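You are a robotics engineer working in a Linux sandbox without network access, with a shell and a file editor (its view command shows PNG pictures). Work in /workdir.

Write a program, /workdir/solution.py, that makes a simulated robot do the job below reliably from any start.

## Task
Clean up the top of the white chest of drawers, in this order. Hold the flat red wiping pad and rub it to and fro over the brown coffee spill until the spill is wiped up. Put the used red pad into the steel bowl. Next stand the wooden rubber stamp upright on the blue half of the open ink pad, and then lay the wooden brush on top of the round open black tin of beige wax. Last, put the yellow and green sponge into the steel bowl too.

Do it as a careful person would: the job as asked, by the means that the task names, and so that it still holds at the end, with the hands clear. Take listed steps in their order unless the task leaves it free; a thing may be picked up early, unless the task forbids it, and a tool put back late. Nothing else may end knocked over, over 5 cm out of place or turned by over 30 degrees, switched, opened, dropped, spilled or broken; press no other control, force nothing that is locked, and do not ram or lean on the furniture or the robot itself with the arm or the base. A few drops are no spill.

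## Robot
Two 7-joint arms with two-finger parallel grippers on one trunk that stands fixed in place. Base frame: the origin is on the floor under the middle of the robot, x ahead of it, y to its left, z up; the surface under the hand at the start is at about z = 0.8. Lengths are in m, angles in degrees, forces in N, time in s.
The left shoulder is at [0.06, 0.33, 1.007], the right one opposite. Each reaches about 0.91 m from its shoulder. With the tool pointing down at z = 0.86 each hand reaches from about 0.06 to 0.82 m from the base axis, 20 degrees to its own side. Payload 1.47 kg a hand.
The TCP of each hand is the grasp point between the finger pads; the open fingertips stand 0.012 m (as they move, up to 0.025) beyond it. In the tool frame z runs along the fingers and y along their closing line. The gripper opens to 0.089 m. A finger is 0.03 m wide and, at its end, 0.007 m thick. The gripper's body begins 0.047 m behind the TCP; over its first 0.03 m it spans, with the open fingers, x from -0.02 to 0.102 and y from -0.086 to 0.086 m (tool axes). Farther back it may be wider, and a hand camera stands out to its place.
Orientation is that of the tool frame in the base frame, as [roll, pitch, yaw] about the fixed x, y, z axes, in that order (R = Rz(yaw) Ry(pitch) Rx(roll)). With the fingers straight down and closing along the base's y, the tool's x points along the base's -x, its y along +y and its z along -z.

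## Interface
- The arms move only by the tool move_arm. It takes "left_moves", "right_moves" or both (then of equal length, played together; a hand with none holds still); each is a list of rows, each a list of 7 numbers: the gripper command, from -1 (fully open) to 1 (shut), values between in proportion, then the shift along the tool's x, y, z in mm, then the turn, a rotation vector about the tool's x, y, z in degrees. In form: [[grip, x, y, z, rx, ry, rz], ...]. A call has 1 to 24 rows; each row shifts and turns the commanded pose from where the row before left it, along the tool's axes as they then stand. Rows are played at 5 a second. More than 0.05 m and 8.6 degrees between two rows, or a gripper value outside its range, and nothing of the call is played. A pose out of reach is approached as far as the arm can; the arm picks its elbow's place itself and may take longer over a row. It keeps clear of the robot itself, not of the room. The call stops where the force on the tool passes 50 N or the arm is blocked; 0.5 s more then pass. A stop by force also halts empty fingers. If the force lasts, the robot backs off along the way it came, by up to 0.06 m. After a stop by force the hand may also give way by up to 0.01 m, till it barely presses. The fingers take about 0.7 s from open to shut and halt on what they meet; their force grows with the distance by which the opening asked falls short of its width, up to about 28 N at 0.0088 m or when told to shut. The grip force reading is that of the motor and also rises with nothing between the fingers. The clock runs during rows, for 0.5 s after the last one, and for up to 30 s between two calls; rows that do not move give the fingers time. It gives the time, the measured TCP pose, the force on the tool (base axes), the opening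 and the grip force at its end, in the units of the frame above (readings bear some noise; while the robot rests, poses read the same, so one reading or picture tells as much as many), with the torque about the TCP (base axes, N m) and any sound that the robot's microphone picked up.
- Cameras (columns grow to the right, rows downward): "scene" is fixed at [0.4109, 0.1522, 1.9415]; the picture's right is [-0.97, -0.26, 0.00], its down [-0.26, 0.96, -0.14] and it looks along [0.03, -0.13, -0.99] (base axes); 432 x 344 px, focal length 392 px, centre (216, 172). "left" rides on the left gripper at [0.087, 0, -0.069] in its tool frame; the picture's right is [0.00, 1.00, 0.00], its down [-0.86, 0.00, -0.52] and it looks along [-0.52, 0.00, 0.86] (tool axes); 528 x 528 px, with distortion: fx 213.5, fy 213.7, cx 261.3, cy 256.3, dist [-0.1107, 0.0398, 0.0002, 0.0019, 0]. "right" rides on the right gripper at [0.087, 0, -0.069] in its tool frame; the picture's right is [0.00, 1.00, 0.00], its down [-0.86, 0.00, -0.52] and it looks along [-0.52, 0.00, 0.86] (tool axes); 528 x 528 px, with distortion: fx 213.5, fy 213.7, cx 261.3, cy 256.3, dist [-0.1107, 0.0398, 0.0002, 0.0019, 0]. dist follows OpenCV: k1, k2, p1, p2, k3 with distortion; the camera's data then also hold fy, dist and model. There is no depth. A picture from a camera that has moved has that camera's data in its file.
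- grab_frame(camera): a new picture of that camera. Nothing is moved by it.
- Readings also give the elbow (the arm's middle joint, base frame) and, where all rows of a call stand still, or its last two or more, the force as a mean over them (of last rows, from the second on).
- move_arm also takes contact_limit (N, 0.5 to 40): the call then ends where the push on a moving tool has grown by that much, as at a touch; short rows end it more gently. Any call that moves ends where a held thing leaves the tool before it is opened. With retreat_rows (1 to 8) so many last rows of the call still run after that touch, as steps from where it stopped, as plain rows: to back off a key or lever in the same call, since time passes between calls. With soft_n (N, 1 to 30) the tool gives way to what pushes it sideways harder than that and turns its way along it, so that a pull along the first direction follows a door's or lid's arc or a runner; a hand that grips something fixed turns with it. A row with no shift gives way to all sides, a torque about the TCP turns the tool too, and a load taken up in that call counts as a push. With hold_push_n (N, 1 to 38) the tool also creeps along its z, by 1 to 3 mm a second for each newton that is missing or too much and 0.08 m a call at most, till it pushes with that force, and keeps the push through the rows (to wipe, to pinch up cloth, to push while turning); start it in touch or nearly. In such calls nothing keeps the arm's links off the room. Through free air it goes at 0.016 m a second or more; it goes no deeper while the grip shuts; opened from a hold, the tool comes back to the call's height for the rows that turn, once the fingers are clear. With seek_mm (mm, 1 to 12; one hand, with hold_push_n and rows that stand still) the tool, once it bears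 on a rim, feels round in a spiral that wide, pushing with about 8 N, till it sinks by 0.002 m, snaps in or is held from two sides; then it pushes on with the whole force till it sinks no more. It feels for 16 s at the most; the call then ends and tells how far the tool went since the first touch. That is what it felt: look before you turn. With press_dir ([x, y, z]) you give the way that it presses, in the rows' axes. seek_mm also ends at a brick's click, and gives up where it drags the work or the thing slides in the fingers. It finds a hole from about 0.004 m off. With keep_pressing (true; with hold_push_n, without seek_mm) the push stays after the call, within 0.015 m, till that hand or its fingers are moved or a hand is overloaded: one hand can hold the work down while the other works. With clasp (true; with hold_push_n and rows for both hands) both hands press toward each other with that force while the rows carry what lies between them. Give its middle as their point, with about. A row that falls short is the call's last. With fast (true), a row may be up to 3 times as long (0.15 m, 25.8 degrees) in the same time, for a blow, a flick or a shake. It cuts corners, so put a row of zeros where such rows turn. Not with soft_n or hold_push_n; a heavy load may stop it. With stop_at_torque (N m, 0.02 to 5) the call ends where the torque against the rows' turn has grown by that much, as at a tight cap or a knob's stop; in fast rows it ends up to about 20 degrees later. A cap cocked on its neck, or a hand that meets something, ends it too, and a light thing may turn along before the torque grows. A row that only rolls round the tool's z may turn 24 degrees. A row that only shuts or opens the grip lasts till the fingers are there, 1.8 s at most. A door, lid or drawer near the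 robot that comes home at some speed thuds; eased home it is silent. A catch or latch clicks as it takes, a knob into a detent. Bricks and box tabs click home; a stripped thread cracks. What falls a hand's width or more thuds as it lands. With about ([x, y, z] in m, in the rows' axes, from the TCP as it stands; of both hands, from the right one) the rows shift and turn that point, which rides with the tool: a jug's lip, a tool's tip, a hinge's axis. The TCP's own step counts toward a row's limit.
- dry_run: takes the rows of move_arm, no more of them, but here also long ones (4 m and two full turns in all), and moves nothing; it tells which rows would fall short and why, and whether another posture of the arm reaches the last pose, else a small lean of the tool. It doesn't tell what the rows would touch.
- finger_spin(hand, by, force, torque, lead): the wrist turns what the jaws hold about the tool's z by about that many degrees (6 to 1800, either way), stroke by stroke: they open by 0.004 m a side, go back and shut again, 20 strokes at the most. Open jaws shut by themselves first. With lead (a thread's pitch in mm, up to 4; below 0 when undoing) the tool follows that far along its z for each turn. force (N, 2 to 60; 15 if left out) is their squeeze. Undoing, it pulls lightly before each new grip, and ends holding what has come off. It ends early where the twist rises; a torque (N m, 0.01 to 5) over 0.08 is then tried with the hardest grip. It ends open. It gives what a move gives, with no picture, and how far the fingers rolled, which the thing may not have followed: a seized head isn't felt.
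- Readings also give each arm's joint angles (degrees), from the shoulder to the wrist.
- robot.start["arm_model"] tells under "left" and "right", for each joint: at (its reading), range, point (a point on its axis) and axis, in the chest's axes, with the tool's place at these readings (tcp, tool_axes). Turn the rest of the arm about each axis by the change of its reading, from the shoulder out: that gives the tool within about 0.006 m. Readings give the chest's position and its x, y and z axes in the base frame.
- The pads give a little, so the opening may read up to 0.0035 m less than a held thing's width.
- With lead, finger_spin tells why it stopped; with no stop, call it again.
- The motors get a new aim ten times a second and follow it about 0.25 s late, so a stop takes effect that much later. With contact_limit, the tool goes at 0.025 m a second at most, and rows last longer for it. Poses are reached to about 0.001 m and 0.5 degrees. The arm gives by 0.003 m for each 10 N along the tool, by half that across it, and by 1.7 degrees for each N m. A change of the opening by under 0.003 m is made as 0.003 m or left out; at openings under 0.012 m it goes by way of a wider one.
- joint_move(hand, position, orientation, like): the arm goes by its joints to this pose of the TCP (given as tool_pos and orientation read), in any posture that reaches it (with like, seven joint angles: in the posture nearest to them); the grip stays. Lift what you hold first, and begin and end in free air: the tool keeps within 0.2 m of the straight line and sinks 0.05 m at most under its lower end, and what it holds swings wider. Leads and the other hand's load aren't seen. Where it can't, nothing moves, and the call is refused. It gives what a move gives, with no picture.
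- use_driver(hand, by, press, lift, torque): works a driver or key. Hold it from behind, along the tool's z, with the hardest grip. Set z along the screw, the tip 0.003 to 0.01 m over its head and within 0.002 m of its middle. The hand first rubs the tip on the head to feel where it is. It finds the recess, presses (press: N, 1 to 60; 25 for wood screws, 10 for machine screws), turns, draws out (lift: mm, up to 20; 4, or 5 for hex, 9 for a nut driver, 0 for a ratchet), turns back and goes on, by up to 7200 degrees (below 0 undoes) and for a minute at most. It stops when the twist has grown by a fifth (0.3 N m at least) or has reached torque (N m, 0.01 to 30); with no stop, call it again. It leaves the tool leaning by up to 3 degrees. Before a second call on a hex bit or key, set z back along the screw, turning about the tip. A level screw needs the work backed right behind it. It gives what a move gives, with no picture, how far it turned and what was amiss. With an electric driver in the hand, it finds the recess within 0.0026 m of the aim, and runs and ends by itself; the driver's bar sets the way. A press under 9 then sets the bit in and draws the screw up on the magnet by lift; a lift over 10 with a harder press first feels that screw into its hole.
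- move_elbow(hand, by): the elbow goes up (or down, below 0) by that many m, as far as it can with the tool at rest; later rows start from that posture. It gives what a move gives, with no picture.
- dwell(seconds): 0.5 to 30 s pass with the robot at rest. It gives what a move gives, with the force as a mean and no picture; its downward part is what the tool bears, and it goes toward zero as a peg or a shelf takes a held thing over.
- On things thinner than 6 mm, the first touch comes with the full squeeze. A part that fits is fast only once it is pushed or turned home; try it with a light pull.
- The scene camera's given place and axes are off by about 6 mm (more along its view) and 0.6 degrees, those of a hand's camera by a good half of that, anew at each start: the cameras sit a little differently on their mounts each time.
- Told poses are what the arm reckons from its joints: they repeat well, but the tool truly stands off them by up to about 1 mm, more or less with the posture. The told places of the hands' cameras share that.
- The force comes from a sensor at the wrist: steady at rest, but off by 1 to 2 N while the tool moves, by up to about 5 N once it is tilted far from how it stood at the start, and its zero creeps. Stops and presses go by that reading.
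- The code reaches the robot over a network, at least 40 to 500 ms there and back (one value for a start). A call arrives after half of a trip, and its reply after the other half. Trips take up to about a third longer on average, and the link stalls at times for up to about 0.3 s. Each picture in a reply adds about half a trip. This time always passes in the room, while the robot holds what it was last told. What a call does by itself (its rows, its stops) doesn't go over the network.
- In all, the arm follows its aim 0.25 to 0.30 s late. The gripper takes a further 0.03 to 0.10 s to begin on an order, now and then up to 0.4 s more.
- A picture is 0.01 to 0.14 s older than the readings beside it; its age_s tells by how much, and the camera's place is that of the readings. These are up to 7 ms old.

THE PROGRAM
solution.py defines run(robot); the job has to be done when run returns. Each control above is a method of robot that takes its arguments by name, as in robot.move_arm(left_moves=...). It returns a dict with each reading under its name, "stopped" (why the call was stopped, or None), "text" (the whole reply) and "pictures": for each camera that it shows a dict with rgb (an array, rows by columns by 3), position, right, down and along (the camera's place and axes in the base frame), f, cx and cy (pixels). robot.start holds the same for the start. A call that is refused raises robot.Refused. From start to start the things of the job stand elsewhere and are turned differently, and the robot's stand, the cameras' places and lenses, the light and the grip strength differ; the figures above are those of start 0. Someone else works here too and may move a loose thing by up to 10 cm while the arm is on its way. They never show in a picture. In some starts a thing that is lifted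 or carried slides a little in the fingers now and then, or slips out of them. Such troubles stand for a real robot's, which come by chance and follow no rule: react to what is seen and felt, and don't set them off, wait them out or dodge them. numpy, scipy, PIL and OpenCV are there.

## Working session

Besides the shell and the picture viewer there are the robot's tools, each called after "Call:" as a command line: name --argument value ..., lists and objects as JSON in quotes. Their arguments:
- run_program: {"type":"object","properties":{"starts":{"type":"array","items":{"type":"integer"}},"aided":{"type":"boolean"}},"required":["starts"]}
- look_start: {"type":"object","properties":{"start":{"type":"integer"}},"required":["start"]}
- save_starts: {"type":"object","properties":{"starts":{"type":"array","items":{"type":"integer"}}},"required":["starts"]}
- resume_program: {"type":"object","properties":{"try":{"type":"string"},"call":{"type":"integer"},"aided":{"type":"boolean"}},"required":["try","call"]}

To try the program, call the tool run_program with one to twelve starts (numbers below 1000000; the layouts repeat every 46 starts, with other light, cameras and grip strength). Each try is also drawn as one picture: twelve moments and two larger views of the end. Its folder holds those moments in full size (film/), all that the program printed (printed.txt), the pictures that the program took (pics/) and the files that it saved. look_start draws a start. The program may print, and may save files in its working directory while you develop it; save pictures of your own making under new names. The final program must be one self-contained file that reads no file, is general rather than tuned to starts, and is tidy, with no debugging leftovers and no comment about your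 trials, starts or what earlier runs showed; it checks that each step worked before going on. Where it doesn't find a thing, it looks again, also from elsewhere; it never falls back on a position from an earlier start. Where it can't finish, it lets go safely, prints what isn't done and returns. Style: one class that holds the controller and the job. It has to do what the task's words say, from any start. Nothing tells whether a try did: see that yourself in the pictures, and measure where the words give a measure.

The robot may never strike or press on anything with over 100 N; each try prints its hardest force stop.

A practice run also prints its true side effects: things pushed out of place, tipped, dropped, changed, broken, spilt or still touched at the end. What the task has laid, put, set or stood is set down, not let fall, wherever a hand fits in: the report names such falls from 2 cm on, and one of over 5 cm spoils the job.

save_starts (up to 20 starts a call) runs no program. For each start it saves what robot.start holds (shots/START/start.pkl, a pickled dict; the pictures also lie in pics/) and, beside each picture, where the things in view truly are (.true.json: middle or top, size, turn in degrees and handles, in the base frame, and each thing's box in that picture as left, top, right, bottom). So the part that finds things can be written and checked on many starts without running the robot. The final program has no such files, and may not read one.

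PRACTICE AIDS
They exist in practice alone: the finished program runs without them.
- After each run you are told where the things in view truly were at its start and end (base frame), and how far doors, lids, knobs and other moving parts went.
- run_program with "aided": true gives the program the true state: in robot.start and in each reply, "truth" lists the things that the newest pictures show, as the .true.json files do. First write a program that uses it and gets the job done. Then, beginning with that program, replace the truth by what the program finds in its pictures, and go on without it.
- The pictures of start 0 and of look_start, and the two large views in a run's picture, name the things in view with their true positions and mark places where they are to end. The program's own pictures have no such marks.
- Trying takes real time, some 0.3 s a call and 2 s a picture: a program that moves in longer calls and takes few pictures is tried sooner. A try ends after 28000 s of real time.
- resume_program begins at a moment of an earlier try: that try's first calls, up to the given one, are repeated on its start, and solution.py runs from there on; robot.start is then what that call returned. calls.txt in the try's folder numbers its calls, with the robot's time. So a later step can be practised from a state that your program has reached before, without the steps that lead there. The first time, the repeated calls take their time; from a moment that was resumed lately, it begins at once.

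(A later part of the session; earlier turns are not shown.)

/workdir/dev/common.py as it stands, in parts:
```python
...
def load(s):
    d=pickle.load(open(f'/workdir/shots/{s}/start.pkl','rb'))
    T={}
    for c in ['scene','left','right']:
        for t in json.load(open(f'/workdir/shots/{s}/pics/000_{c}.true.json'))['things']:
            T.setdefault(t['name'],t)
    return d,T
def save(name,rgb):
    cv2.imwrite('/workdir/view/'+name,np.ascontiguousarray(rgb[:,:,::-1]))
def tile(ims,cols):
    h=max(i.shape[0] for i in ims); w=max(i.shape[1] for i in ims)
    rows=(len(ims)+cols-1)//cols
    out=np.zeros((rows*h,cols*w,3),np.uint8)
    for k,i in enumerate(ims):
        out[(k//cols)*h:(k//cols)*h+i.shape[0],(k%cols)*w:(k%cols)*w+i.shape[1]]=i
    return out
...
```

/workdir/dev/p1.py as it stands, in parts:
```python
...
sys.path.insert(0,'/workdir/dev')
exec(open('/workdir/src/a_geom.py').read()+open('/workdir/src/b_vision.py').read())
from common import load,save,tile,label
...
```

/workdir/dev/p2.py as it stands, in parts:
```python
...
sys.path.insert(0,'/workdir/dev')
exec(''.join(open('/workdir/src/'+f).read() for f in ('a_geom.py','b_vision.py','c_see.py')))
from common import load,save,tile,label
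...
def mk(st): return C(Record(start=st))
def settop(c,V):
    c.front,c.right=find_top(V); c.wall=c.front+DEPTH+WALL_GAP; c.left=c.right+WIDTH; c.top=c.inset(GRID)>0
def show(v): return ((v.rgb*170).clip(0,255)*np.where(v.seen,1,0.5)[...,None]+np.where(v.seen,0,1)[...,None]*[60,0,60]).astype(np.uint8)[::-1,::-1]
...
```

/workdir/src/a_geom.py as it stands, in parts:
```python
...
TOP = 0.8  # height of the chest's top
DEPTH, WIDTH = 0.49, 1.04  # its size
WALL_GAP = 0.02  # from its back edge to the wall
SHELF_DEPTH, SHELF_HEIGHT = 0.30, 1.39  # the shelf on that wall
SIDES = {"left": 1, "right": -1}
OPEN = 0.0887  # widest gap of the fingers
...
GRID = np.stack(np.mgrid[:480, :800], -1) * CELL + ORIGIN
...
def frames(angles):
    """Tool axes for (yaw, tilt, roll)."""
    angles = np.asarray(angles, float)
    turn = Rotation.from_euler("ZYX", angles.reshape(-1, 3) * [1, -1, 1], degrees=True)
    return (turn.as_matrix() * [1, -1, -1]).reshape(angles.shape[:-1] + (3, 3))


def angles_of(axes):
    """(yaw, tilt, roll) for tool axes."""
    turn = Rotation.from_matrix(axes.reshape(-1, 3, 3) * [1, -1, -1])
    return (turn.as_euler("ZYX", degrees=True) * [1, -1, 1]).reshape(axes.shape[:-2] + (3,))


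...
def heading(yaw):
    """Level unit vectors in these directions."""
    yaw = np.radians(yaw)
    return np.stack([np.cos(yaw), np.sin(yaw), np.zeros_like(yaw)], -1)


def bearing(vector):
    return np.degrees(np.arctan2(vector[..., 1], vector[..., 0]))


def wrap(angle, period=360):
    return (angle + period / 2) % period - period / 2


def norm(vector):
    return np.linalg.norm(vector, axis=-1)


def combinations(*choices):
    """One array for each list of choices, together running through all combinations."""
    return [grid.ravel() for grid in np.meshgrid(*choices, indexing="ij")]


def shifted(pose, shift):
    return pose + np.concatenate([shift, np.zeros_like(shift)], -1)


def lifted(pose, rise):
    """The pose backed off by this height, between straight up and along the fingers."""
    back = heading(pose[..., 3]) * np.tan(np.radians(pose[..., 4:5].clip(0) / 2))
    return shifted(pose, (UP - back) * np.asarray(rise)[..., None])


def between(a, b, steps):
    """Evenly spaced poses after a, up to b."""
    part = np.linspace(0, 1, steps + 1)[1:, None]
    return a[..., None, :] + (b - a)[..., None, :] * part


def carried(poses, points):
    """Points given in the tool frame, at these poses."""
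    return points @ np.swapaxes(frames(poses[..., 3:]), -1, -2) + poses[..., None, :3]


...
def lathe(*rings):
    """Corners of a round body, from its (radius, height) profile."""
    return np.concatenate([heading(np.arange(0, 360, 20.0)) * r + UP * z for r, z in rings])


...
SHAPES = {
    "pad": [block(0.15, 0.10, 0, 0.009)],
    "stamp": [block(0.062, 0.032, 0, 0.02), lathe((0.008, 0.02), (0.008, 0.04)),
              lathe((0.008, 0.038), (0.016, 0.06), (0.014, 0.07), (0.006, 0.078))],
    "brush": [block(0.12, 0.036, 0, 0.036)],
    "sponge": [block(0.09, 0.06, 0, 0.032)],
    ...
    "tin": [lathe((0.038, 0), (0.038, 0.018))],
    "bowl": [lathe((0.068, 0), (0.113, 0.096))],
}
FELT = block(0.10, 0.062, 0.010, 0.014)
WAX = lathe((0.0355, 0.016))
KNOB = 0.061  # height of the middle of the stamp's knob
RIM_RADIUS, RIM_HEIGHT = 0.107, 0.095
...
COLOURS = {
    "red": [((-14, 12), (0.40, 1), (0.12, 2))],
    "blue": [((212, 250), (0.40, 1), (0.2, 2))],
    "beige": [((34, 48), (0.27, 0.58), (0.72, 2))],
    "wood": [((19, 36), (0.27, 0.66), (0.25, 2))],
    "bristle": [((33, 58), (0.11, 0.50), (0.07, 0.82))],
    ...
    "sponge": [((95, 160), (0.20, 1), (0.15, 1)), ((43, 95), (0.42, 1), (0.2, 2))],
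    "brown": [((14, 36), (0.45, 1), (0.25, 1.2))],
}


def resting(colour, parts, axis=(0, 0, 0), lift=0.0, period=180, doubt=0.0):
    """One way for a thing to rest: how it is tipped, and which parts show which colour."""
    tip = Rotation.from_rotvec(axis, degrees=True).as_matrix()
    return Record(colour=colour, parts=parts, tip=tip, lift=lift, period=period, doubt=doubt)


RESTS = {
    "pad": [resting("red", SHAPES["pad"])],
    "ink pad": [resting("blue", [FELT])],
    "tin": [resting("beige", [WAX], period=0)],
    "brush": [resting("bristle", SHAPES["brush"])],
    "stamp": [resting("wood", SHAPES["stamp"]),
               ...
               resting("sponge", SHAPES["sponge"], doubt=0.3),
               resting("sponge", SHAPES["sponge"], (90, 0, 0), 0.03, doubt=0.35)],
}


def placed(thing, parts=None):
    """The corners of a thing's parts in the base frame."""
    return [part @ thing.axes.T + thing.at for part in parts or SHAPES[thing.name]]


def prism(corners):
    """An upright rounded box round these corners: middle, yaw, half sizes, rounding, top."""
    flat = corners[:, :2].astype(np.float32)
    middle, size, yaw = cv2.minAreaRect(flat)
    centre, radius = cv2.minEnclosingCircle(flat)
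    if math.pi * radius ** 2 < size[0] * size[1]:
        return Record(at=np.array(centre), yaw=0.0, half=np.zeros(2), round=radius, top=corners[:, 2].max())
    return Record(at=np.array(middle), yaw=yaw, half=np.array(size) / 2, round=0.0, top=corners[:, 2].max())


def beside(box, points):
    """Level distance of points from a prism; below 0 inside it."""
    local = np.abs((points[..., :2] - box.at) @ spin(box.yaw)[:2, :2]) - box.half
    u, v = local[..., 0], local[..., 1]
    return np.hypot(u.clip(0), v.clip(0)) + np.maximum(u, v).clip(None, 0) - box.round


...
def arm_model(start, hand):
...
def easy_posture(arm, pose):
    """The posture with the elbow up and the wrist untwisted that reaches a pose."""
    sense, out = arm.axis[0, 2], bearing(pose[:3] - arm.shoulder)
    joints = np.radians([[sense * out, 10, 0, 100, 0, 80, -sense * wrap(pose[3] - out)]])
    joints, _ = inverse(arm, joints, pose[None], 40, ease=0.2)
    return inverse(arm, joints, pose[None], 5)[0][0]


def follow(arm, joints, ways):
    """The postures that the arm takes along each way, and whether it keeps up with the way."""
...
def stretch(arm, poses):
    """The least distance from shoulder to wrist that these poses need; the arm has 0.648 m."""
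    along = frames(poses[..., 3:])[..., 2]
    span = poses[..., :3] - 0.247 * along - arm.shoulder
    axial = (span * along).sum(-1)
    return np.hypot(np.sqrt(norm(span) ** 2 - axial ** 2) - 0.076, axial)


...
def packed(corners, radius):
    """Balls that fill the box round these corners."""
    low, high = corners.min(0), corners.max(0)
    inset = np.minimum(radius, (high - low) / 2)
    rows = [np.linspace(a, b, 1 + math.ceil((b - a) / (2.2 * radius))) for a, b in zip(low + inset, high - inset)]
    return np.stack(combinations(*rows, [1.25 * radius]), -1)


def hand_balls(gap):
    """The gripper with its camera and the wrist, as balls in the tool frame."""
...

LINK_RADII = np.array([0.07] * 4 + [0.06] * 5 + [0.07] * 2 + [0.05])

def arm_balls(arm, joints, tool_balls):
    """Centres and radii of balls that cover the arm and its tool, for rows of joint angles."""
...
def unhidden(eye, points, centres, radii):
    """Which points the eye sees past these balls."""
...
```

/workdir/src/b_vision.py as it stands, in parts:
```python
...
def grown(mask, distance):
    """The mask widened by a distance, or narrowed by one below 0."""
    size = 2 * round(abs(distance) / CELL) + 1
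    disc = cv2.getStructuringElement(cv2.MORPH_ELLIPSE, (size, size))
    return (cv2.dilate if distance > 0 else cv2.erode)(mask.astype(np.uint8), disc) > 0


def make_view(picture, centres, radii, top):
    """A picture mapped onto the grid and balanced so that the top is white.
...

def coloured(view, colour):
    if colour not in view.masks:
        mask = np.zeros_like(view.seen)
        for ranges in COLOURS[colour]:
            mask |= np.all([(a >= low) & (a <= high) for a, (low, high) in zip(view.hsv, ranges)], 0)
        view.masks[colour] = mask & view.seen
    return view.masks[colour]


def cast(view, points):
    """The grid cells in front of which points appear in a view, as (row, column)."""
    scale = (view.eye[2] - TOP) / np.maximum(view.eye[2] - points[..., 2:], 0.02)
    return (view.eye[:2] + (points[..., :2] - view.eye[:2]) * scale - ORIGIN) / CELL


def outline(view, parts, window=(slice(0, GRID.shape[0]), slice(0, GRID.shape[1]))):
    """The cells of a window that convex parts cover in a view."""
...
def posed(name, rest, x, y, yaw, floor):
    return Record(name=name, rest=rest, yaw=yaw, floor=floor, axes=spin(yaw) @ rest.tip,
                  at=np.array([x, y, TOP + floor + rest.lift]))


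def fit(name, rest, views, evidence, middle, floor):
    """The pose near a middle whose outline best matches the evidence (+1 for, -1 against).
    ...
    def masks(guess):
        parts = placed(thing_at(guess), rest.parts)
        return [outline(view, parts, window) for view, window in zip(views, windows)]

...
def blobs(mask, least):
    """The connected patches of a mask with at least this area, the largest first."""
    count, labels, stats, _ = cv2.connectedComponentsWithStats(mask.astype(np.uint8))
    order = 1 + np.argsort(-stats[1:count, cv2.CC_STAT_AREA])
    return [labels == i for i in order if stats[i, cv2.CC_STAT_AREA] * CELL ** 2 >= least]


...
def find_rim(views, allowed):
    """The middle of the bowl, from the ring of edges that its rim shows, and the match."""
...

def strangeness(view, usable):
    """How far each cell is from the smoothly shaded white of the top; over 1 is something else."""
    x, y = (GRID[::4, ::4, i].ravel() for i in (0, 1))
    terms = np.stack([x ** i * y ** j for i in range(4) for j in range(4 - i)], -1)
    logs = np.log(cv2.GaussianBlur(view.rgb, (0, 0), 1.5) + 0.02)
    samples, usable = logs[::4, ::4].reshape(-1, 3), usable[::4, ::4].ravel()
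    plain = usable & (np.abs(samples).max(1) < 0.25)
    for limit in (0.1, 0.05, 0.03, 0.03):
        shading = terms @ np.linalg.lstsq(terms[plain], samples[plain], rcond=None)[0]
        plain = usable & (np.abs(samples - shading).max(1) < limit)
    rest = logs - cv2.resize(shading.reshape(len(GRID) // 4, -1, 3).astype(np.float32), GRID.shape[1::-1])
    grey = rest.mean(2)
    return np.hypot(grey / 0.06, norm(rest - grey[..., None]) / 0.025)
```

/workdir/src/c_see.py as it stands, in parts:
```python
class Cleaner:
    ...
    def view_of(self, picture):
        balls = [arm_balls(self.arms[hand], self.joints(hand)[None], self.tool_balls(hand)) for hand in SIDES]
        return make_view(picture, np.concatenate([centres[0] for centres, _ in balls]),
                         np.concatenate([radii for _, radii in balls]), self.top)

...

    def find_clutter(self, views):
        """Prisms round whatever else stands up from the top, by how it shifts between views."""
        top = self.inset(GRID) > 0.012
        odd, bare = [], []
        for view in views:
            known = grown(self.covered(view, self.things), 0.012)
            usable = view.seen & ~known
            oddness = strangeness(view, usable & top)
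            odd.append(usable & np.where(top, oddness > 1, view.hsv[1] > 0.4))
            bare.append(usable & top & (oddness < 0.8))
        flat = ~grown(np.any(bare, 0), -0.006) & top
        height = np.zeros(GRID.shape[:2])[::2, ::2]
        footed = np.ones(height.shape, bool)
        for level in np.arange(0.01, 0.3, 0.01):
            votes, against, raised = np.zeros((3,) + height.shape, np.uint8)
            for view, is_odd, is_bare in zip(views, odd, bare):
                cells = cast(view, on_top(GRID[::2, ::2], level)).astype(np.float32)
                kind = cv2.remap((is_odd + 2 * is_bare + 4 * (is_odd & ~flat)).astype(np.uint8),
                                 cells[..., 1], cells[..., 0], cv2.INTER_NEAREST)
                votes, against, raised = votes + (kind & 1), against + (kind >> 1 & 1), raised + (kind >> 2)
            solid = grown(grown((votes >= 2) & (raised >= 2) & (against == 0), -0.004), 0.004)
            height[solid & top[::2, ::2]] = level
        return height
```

View /workdir/view/m.png

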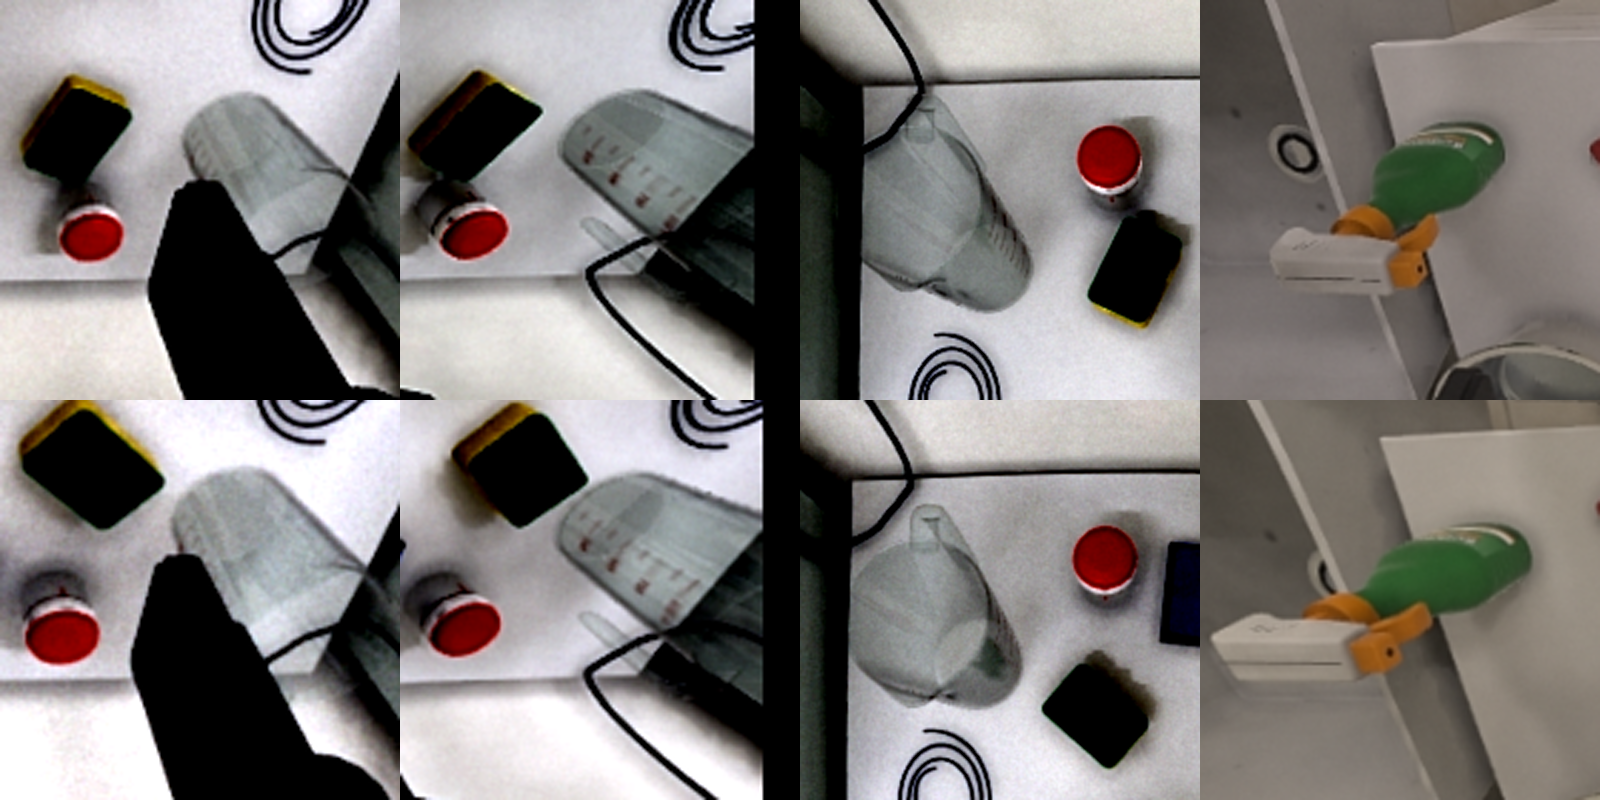

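```bash
cd /workdir/src && python3 - <<'EOF'
s=open('a_geom.py').read()
s=s.replace('''    "bowl": [lathe((0.068, 0), (0.113, 0.096))],
''','''    "bowl": [lathe((0.068, 0), (0.113, 0.096))],
    "bottle": [lathe((0.04, 0), (0.04, 0.15)), lathe((0.055, 0.15), (0.055, 0.225))],
    "timer": [lathe((0.033, 0), (0.033, 0.062))],
    "jug": [lathe((0.048, 0), (0.064, 0.145))],
''')
s=s.replace('''    "brown": [''','''    "glass": [((90, 200), (0.014, 0.2), (0.55, 1.08))],
    "brown": [''')
s=s.replace('''               resting("sponge", SHAPES["sponge"], (90, 0, 0), 0.03, doubt=0.35)],
''','''               resting("sponge", SHAPES["sponge"], (90, 0, 0), 0.03, doubt=0.35)],
    "bottle": [resting("green", [lathe((0.03, 0), (0.032, 0.1), (0.014, 0.16))], period=0)],
    "timer": [resting("red", [lathe((0.029, 0.04), (0.027, 0.056))], period=0)],
    "jug": [resting("glass", [lathe((0.045, 0), (0.058, 0.145))], period=0)],
''')
open('a_geom.py','w').write(s)
s=open('b_vision.py').read()
s=s[:s.index('def strangeness')].rstrip()+'\n'
open('b_vision.py','w').write(s+'\n')
s=open('c_see.py').read()
s=s[:s.index('    def find_clutter')]
open('c_see.py','w').write(s)
EOF
cd ../dev; cat > p3.py <<'EOF'
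from p2 import *
ims=[]
for s in (46,47,48,49):
    o=pickle.load(open(f'/workdir/runs/012_start{s}/survey.pkl','rb')); c=mk(o['start']); T=load(s)[1]
    V=[c.view_of(o['start']['pictures'][h]) for h in SIDES]; c.now=o['park']; V+=[c.view_of(o[h]['pictures'][h]) for h in SIDES]
    settop(c,V)
    for v in V[:3]:
        b=cv2.GaussianBlur(v.rgb,(0,0),2); t=np.log((b[...,1]+.01)/(b[...,0]+.01))
        ims.append(cv2.cvtColor(((128+t*2500)*v.seen).clip(0,255).astype(np.uint8)[::-2,::-2],cv2.COLOR_GRAY2RGB))
    ims.append(cv2.cvtColor((coloured(V[2],'glass')*255).astype(np.uint8)[::-2,::-2],cv2.COLOR_GRAY2RGB))
save('m.png',tile(ims,4))
EOF
python3 p3.py
```

```text
(no output)
```

View /workdir/view/m.png

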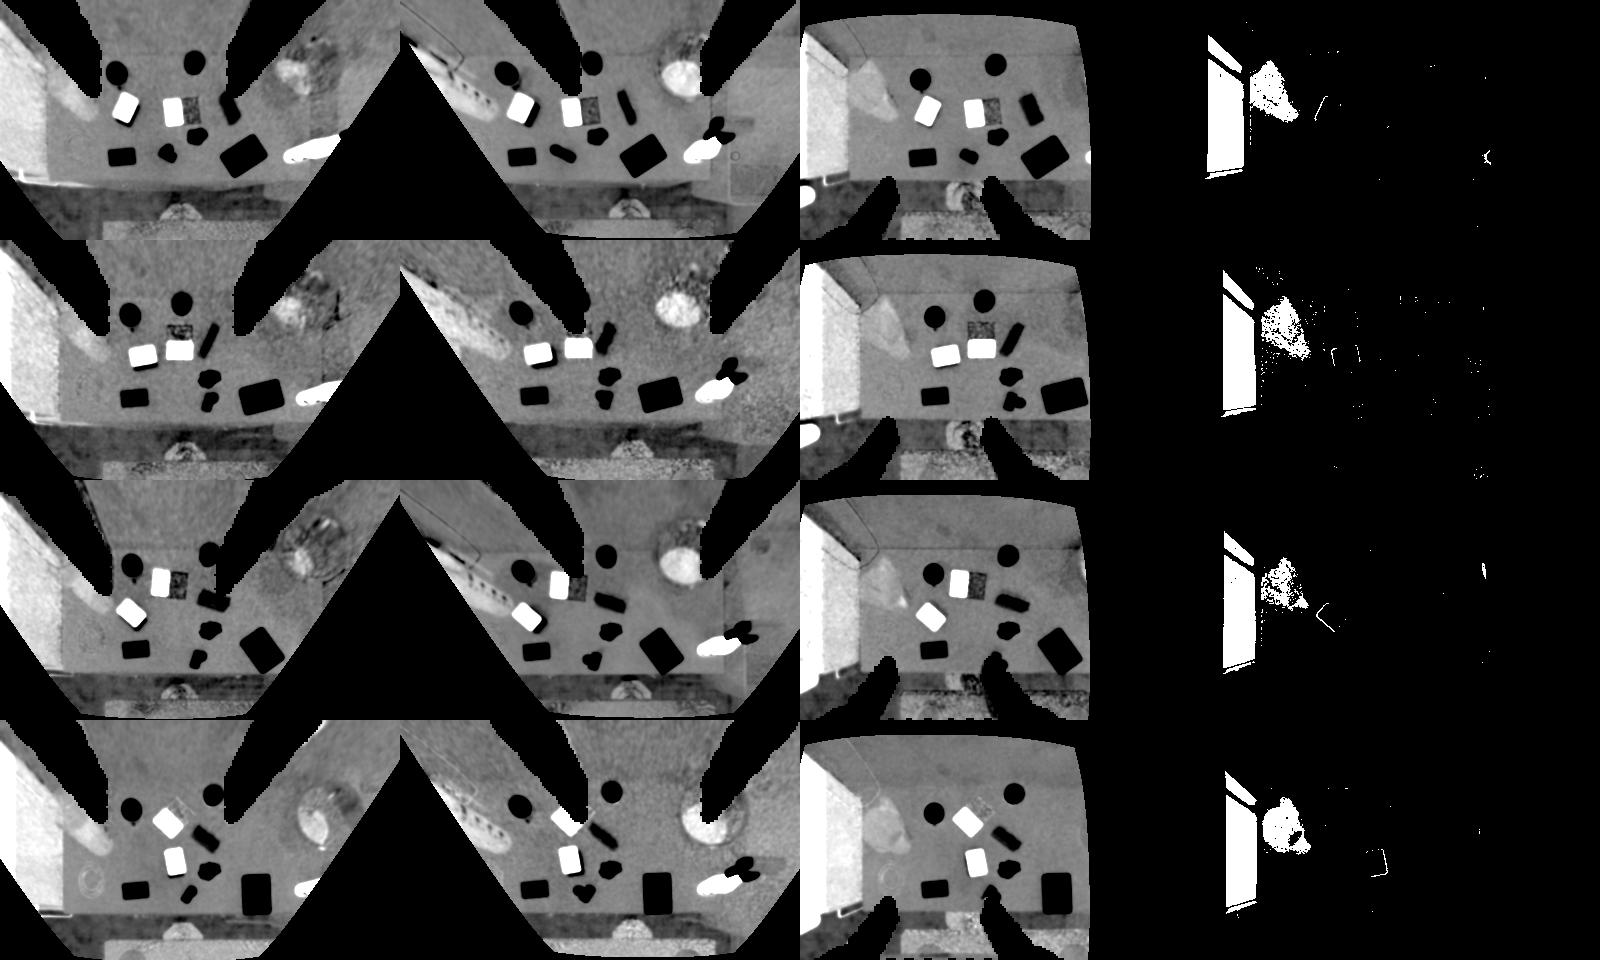

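```bash
cd /workdir/src && python3 - <<'EOF'
s=open('a_geom.py').read()
s=s.replace('''    "glass": [((90, 200), (0.014, 0.2), (0.55, 1.08))],
''','')
s=s.replace('''    "brown": [((14, 36), (0.45, 1), (0.25, 1.2))],
''','''    "brown": [((14, 36), (0.45, 1), (0.25, 1.2))],
    "stained": [((14, 42), (0.16, 1), (0.25, 1.5))],
''')
a=s.index('def prism'); b=s.index('def beside')
s=s[:a]+'''def prism(corners):
    """An upright box or cylinder round these corners."""
    flat = corners[:, :2].astype(np.float32)
    middle, size, yaw = cv2.minAreaRect(flat)
    centre, radius = cv2.minEnclosingCircle(flat)
    box = Record(at=np.array(middle), yaw=yaw, half=np.array(size) / 2, radius=0.0,
                 bottom=corners[:, 2].min(), top=corners[:, 2].max())
    if math.pi * radius ** 2 < size[0] * size[1]:
        box.at, box.half, box.radius = np.array(centre), np.zeros(2), radius
    return box


'''+s[b:]
s=s.replace('- box.round','- box.radius')
s=s.replace('''def placed(thing''','''# The gap to open to round a thing, the gap to ask for, and the gaps that tell it is held.
GRIPS = {
    "pad": Record(open=OPEN, shut=0.0, held=(0.003, 0.03)),
    "stamp": Record(open=0.064, shut=0.0, held=(0.022, 0.038)),
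    "brush": Record(open=0.068, shut=0.0, held=(0.028, 0.046)),
    "sponge": Record(open=OPEN, shut=0.042, held=(0.03, 0.06)),
}

# The pad is held by a fold at one end; its other half is a flap beside the fingers. Along
# the closing line from the TCP toward the flap: what lies on the top, and what wipes.
PAD_SPAN, PAD_HALF = (-0.03, 0.08), 0.053
WIPE_SPAN, WIPE_HALF = (0.004, 0.064), 0.044
PAD_HANG = 0.105  # how far the flap hangs below the TCP
WIPE_HEIGHT = 0.03  # of the TCP over the top while it wipes


def placed(thing''')
open('a_geom.py','w').write(s)

s=open('b_vision.py').read()
a=s.index('def coloured'); b=s.index('def cast')
s=s[:a]+'''def coloured(view, colour):
    """The cells of a view that show a colour; clear glass is only a faint lack of red."""
    if colour not in view.masks:
        if colour == "glass":
            red, green, _ = cv2.split(cv2.GaussianBlur(view.rgb, (0, 0), 2))
            mask = (green > 1.009 * red) & (green < 1.09 * red) & (green > 0.55)
        else:
            mask = np.any([np.all([(a >= low) & (a <= high) for a, (low, high) in zip(view.hsv, ranges)], 0)
                           for ranges in COLOURS[colour]], 0)
        view.masks[colour] = mask & view.seen
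    return view.masks[colour]


'''+s[b:]
open('b_vision.py','w').write(s)
EOF
cat > c_see.py <<'EOF'

# ---------------------------------------------------------------- the job

LOOSE = ("bowl", "pad", "stamp", "brush", "sponge", "ink pad", "tin")
STANDING = ("bottle", "timer", "jug")
PARK = np.array([0.40, 0.33, 1.16, 0, 32, -12])  # of the left hand; its camera overlooks the top
LOOKOUTS = np.array([[0.33, 0.20, 1.14, 0, 25, -5], [0.50, 0.22, 1.08, 0, 35, -5]])
TRIES = 8


class Cleaner:
    """The controller and the job. A step that goes wrong raises RuntimeError and is tried again."""

    def __init__(self, robot):
        self.robot = robot
        self.now = robot.start
        self.arms = {hand: arm_model(robot.start, hand) for hand in SIDES}
        self.grip = {hand: -1.0 for hand in SIDES}
        self.held = {hand: None for hand in SIDES}
        self.things = {}
        self.views = []
        self.in_bowl = set()
        self.spill = None
        self.top = (np.abs(GRID[..., 0] - 0.55) < 0.2) & (np.abs(GRID[..., 1]) < 0.35)
        self.front = self.right = None

    # ------------------------------------------------------------ readings

    def joints(self, hand):
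        return np.radians(self.now[f"{hand}_joint angles"])

    def gap(self, hand):
        return self.now[f"{hand}_finger_gap"]

    def pose(self, hand):
        axes = Rotation.from_euler("xyz", self.now[f"{hand}_orientation"], degrees=True).as_matrix()
        return np.r_[self.now[f"{hand}_tool_pos"], angles_of(axes)]

    def tool_balls(self, hand):
        balls = hand_balls(self.gap(hand))
        return np.r_[balls, self.held[hand].balls] if self.held[hand] else balls

    def holds(self, hand, name):
        low, high = GRIPS[name].held
        return low < self.gap(hand) < high and self.now[f"{hand}_grasp_force"] > 2

    # ------------------------------------------------------------ seeing

    def view_of(self, picture):
        balls = [arm_balls(self.arms[hand], self.joints(hand)[None], self.tool_balls(hand)) for hand in SIDES]
        return make_view(picture, np.concatenate([centres[0] for centres, _ in balls]),
                         np.concatenate([radii for _, radii in balls]), self.top)

    def look(self, *cameras):
        return [self.view_of(self.robot.grab_frame(camera=camera)["pictures"][camera]) for camera in cameras]

    def inset(self, points):
        """How far points lie inside the edges of the top."""
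        x, y = points[..., 0] - self.front, points[..., 1] - self.right
        return np.minimum(np.minimum(x, DEPTH - x), np.minimum(y, WIDTH - y))

    def covered(self, view, names):
        """The cells that these things hide in a view."""
        return outline(view, [part for name in names if name in self.things for part in placed(self.things[name])]) > 0

    def floor_under(self, name, spot):
        """The height of what a thing at this spot rests on."""
        floor = 0.0
        if name in ("stamp", "brush", "sponge"):
            for support in {"ink pad", "tin"} & self.things.keys():
                box = prism(placed(self.things[support])[0])
                if beside(box, spot) < 0:
                    floor = box.top - TOP
        return floor

    def find(self, name, views):
        """The best match for a thing in these views, or None."""
        if name == "bowl":
            middle, quality = find_rim(views, self.inset(GRID) > 0.04)
            bowl = posed(name, resting(None, SHAPES[name]), *middle, 0.0, 0.0)
            bowl.quality = quality
            return bowl if quality > 0.25 else None
        zone = self.inset(GRID) > (0.01 if name == "jug" else -0.15)
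        zones = [zone & view.seen & ~grown(self.covered(view, ["bowl"]), 0.006) for view in views]
        fronts = [self.covered(view, {"stamp", "brush", "sponge", *STANDING} - {name}) for view in views]
        found = []
        for rest in RESTS[name]:
            if any(thing.quality > 0.85 - rest.doubt for thing in found):
                break
            evidence, middles = [], []
            height = (np.concatenate(rest.parts) @ rest.tip.T)[:, 2].mean() + rest.lift
            for view, zone, front in zip(views, zones, fronts):
                mask = coloured(view, rest.colour) & zone
                evidence.append(mask.astype(np.int8) - (zone & ~mask & ~front))
                for blob in blobs(grown(grown(grown(mask, 0.002), -0.006), 0.004), 0.0004)[:4]:
                    middle = GRID[blob].mean(0)
                    middle += (view.eye[:2] - middle) * height / (view.eye[2] - TOP)
                    if self.inset(middle) > -0.01 and all(norm(middle - other) > 0.02 for other in middles):
                        middles.append(middle)
            for middle in middles:
                thing = fit(name, rest, views, evidence, middle, self.floor_under(name, middle))
                if thing.shown > 0.3 and thing.quality + rest.doubt > 0.5:
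                    found.append(thing)
        thing = max(found, key=lambda match: match.quality, default=None)
        if thing and name == "ink pad":
            sides = [posed(name, thing.rest, *thing.at[:2], thing.yaw + turn, 0.0) for turn in (0, 180)]
            best = min(sides, key=lambda side: lid_brightness(side, views))
            thing.yaw, thing.axes = best.yaw, best.axes
        return thing

    def update(self, views, names=LOOSE):
        """Take over the places of those things that the views show, and return their names."""
        shown = set()
        for name in names:
            if name not in self.in_bowl and not any(load and load.name == name for load in self.held.values()):
                thing = self.find(name, views)
                if thing:
                    self.things[name] = thing
                    shown.add(name)
        return shown

    def shows_in_bowl(self, name, views):
        """Whether the colour of the pad or the sponge fills a good part of the bowl's mouth."""
        mouth = [lathe((0.095, RIM_HEIGHT)) + self.things["bowl"].at]
        colour = "red" if name == "pad" else "sponge"
        shares = [(coloured(view, colour) & inside).sum() / inside.sum()
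                  for view in views for inside in [outline(view, mouth) > 0] if inside.any()]
        return max(shares, default=0) > 0.04

    def stain(self, views, colour):
        """The cells that have a colour in most views that see them, and those that any view sees."""
        wet, known = np.zeros((2,) + GRID.shape[:2], np.int8)
        for view in views:
            bare = view.seen & self.top & ~grown(self.covered(view, self.things), 0.004)
            wet += bare & coloured(view, colour)
            known += bare
        return 2 * wet > known, known > 0

    def survey(self, *needed):
        """Look over the top with both hands parked; seek from elsewhere what doesn't show."""
        for hand in SIDES:
            self.park(hand)
        self.views = self.look(*SIDES)
        missing = self.account(self.views, needed)
        for lookout in LOOKOUTS:
            for hand in SIDES:
                if missing:
                    self.travel(hand, mirrored(lookout, hand))
                    self.views += self.look(hand)
                    self.park(hand)
                    missing &= self.account(self.views[-1:], missing) & self.account(self.views, missing)
        if missing:
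            missing = self.account(self.look("scene"), missing)
        if missing:
            raise RuntimeError("can't find the " + " or the ".join(sorted(missing)))

    def account(self, views, needed):
        """Update what is known from these views, and return which needed things they don't show."""
        shown = self.update(views)
        for name in {"pad", "sponge"} - shown - self.in_bowl:
            if "bowl" in shown and self.shows_in_bowl(name, views):
                self.in_bowl.add(name)
                self.things.pop(name, None)
        return set(needed) - shown - self.in_bowl

EOF
cat >> b_vision.py <<'EOF'

def lid_brightness(ink_pad, views):
    """How bright the views are where this pose of the ink pad puts its black lid."""
    values = [view.hsv[2][(outline(view, placed(ink_pad)[1:]) > 0) & view.seen] for view in views]
    return np.concatenate(values + [np.full(50, 0.6)]).mean()

EOF
cat > d_move.py <<'EOF'
    # ------------------------------------------------------------ room to move

    def room(self, centres, radii, steep=1.0, skip=None):
        """The least distance of balls from the furniture and the things.

        Heights are known far better than places, so they may count steep times over.
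        """
        x, y, z = np.moveaxis(centres, -1, 0)
        wall = self.front + DEPTH + WALL_GAP
        room = np.minimum(np.minimum(wall - x, self.right + WIDTH + 0.02 - y),
                          np.maximum(wall - SHELF_DEPTH - x, SHELF_HEIGHT - z)) - radii
        room = np.minimum(room, steep * (z - radii - TOP))
        for name, thing in self.things.items():
            for box in map(prism, placed(thing)) if name != skip else ():
                aside = beside(box, centres)
                if name == "bowl":
                    aside = 0.9 * np.abs(aside + 0.006 + 0.45 * (box.top - z).clip(0)) - 0.006
                apart = np.maximum(np.maximum(aside, box.bottom - z) - radii, steep * (z - radii - box.top))
                room = np.minimum(room, apart)
        return room.min(-1)

    def arm_room(self, hand, postures, balls, steep=1.0, skip=None):
        """The room of the whole arm in these postures, also from the other arm."""
        centres, radii = arm_balls(self.arms[hand], postures.reshape(-1, 7), balls)
        centres = centres.astype(np.float32)
        other = "left" if hand == "right" else "right"
        theirs, sizes = arm_balls(self.arms[other], self.joints(other)[None], HAND_BULK)
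        squares = (centres ** 2).sum(-1)[..., None] + (theirs[0] ** 2).sum(-1) - 2 * centres @ theirs[0].T
        apart = ((np.sqrt(squares.clip(0)) - sizes).min(-1) - radii).min(-1)
        return np.minimum(apart, self.room(centres, radii, steep, skip)).reshape(postures.shape[:-1])

    def crowding(self, poses, balls, rises=(0, 0.025, 0.06, 0.1), skip=None):
        """A cost for the lack of room round a tool that comes down to these poses."""
        rooms = [self.room(carried(lifted(poses, rise), balls[:, :3]), balls[:, 3], 6, skip) for rise in rises]
        room = np.min(rooms, 0)
        return np.where(room < 0.005, np.inf, 3 * (1 - room / 0.024).clip(0) ** 2)

    def strain(self, hand, poses):
        """A cost for poses at the end of the arm's reach or of its wrist's turn."""
        arm = self.arms[hand]
        reach = stretch(arm, poses)
        twist = np.abs(wrap(poses[..., 3] - bearing(poses[..., :3] - arm.shoulder)))
        cost = 12 * (reach - 0.59).clip(0) + 0.4 * (twist / 180) ** 2
        return np.where((reach > 0.638) | (twist > 160), np.inf, cost)

    def route(self, hand, joints, start, goal, balls, loaded):
        """The best of a sheaf of ways up, across and down: its corners and last posture, or None."""
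        arm = self.arms[hand]
        turn = wrap(goal[3] - start[3])
        turns = [turn, turn - math.copysign(360, turn)] if abs(turn) > 45 else [turn]
        rise, pull, turn = combinations([-1, 0, 0.025, 0.05, 0.08, 0.12, 0.17, 0.24], [0, 0.08], turns)
        first, last = np.tile(start, (len(rise), 1)), np.tile(goal, (len(rise), 1))
        last[:, 3] = start[3] + turn
        corners = []
        for end in (first, last):
            corner = lifted(end, (max(start[2], goal[2]) + rise - end[:, 2]).clip(0))
            inward = (arm.shoulder - corner[:, :3]) * [1, 1, 0]
            corners.append(shifted(corner, inward * (pull * (1 - 0.4 / norm(inward)).clip(0) / 0.3)[:, None]))
        up, over = corners
        ways = np.concatenate([first[:, None], between(first, up, 5), between(up, over, 26), between(over, last, 5)], 1)
        postures, sound = follow(arm, joints, ways)
        room = np.zeros(ways.shape[:2])
        if sound.any():
            room[sound] = self.arm_room(hand, postures[sound], balls)
        least = np.minimum(room[:, [0, -1]].min(1) - 0.002, 0.012)
        tight = (1 - room / (0.028 if loaded else 0.05)).clip(0) ** 2
        cost = (norm(np.diff(ways[..., :3], axis=1)).sum(1) + 0.001 * np.abs(turn) + 3 * loaded * rise.clip(0)
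                + 2 * tight.max(1) + 4 * tight.mean(1) + 0.5 * np.abs(postures[:, -1] - easy_posture(arm, goal)).max(1))
        cost[~sound | (room.min(1) < least)] = np.inf
        best = np.argmin(cost)
        if np.isinf(cost[best]):
            return None
        return Record(corners=[up[best], (up[best] + over[best]) / 2, over[best], last[best]], joints=postures[best, -1])

    def glide(self, hand, joints, way, balls, skip=None):
        """The last posture along a short way close to things, or None if the arm can't go it."""
        poses = np.concatenate([between(a, b, 5) for a, b in zip(way, way[1:])])
        postures, sound = follow(self.arms[hand], joints, poses[None])
        if sound[0] and self.arm_room(hand, postures, balls, 6, skip).min() > 0.003:
            return postures[0, -1]
        return None

    # ------------------------------------------------------------ moving

    def play(self, hand, rows, **options):
        """Play rows of (shift, turn) with the hand's grip; return why they stopped, or None."""
        stopped = None
        for first in range(0, len(rows), 24):
            moves = [[self.grip[hand], *map(float, row)] for row in rows[first:first + 24]]
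            self.now = self.robot.move_arm(**{f"{hand}_moves": moves}, **options)
            stopped = self.now["stopped"]
            load = self.held[hand]
            if load and not self.holds(hand, load.name):
                self.held[hand] = None
                raise RuntimeError(f"the {load.name} slipped out of the fingers")
            if stopped:
                break
        return stopped

    def rows(self, hand, way, step):
        """Rows that lead through these poses, with a pause where the way bends."""
        rows, here, course = [], self.pose(hand), np.zeros(3)
        for goal in way:
            goal = np.r_[goal[:3], here[3] + wrap(goal[3] - here[3]), goal[4:]]
            shift, turn = goal[:3] - here[:3], np.abs(goal[3:] - here[3:]).sum()
            if rows and norm(shift) < 0.001 and turn < 0.5:
                continue
            if norm(course) > 0.005 and shift @ course < 0.9 * norm(shift) * norm(course):
                rows.append(np.zeros(6))
            poses = np.r_[[here], between(here, goal, math.ceil(max(norm(shift) / step, turn / 8, 1)))]
            axes = frames(poses[:, 3:])
            shifts = (np.diff(poses[:, :3], axis=0)[:, None] @ axes[:-1])[:, 0]
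            turns = Rotation.from_matrix(axes[:-1].transpose(0, 2, 1) @ axes[1:]).as_rotvec(degrees=True)
            rows += list(np.c_[1000 * shifts, turns])
            here, course = goal, shift
        return rows

    def move(self, hand, *way, step=0.03):
        """Go through free air, and make sure that the hand gets there."""
        stopped = self.play(hand, self.rows(hand, way, step))
        error = self.pose(hand) - way[-1]
        if stopped or norm(error[:3]) > 0.008 or np.abs(wrap(error[3:])).max() > 4:
            raise RuntimeError(f"the {hand} hand didn't get where it should: {stopped or 'out of reach'}")

    def feel(self, hand, goal, force=2.5):
        """Creep toward a pose, and tell whether something was in the way."""
        for _ in range(4):
            before = self.pose(hand)
            if not self.play(hand, self.rows(hand, [goal], 0.005), contact_limit=force):
                return False
            if norm(self.pose(hand)[:3] - before[:3]) < 0.003:
                break
        return True

    def set_gap(self, hand, gap):
        self.grip[hand] = 1 - 2 * gap / OPEN
        self.play(hand, [np.zeros(6)])

    def swing(self, hand, pose):
        """Go to a pose by the joints, into the arm's easiest posture."""
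        orientation = Rotation.from_matrix(frames(pose[3:])).as_euler("xyz", degrees=True)
        self.now = self.robot.joint_move(hand=hand, position=pose[:3].tolist(), orientation=orientation.tolist(),
                                         like=np.degrees(easy_posture(self.arms[hand], pose)).tolist())

    def untwist(self, hand):
        """Bring the arm into its easiest posture where the hand is, if there is room for that."""
        joints, pose = self.joints(hand), self.pose(hand)
        easy = easy_posture(self.arms[hand], pose)
        if np.abs(easy - joints).max() > 0.3:
            if self.arm_room(hand, between(joints, easy, 12), self.tool_balls(hand)).min() > 0.04:
                self.swing(hand, pose)

    def travel(self, hand, goal):
        """Go to a pose by a way that clears everything."""
        loaded = self.held[hand] is not None
        for retry in (False, True):
            route = self.route(hand, self.joints(hand), self.pose(hand), goal, self.tool_balls(hand), loaded)
            if route:
                return self.move(hand, *route.corners, step=0.028 if loaded else 0.045)
            if not retry:
                self.move(hand, self.stage(hand, self.pose(hand)))
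                self.untwist(hand)
        raise RuntimeError(f"no clear way for the {hand} hand")

    def stage(self, hand, pose):
        """A pose well over this one and within easy reach."""
        pose = lifted(pose, max(TOP + 0.2 - pose[2], 0))
        inward = (self.arms[hand].shoulder - pose[:3]) * [1, 1, 0]
        return shifted(pose, inward * max(1 - 0.58 / norm(inward), 0) / 2)

    def approach(self, hand, hover, gap):
        """Bring the empty hand to a pose, in an easy posture and with the fingers set."""
        self.grip[hand] = 1 - 2 * gap / OPEN
        if norm(self.pose(hand)[:3] - hover[:3]) > 0.03 or abs(wrap(self.pose(hand)[3] - hover[3])) > 30:
            self.travel(hand, self.stage(hand, hover))
            self.untwist(hand)
        self.travel(hand, hover)

    def park(self, hand):
        park = mirrored(PARK, hand)
        if norm(self.pose(hand)[:3] - park[:3]) > 0.01:
            self.travel(hand, park)
            self.untwist(hand)

    def sight(self, hand, near, name):
        """Look at a thing past what the hand holds, from the best pose round a given one."""
        side, rise = combinations([-90, 90, 180, -135, 135], [0.03, 0.07])
        poses = shifted(lifted(np.tile(near, (len(side), 1)), rise), 0.07 * heading(near[3] + side))
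        balls, thing = self.tool_balls(hand), self.things[name]
        marks = lathe((RIM_RADIUS, RIM_HEIGHT)) if name == "bowl" else packed(thing.rest.parts[0], 0.005)[:, :3]
        marks = marks @ thing.axes.T + thing.at
        centres, eyes = carried(poses, balls[:, :3]), carried(poses, CAMERA[None])[:, 0]
        shown = [unhidden(eye, marks, near_eye, balls[:, 3] + 0.003).mean() for eye, near_eye in zip(eyes, centres)]
        cost = (self.strain(hand, poses) + 2 * rise - 3 * np.array(shown) + 2 * norm(poses[:, :3] - self.pose(hand)[:3])
                + np.where(self.room(centres, balls[:, 3]) < 0.022, np.inf, 0))
        for i in np.argsort(cost)[:min(3, np.isfinite(cost).sum())]:
            route = self.route(hand, self.joints(hand), self.pose(hand), poses[i], balls, True)
            if route and self.route(hand, route.joints, poses[i], near, balls, True):
                self.move(hand, *route.corners, step=0.028)
                break
        views = self.look(hand)
        if name not in self.update(views, [name]) and name not in self.update(views + self.look(*SIDES), [name]):
            if name not in self.update(self.look("scene"), [name]):
                raise RuntimeError(f"can't see the {name}")

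EOF
python3 - <<'EOF'
s=open('/workdir/src/a_geom.py').read()
s=s.replace('''LINK_RADII = ''','''CAMERA = np.array([0.087, 0, -0.069])
HAND_BULK = np.array([[0, 0, -0.04, 0.09], [0.08, 0, -0.08, 0.045], [0, 0, -0.14, 0.06], [0, 0, -0.23, 0.06]])
LINK_RADII = ''')
s=s.replace('''def between(''','''def mirrored(pose, hand):
    """A pose of the left hand, for either hand."""
    return pose * [1, SIDES[hand], 1, SIDES[hand], 1, SIDES[hand]]


def between(''')
open('/workdir/src/a_geom.py','w').write(s)
EOF
```

```text
(no output)
```

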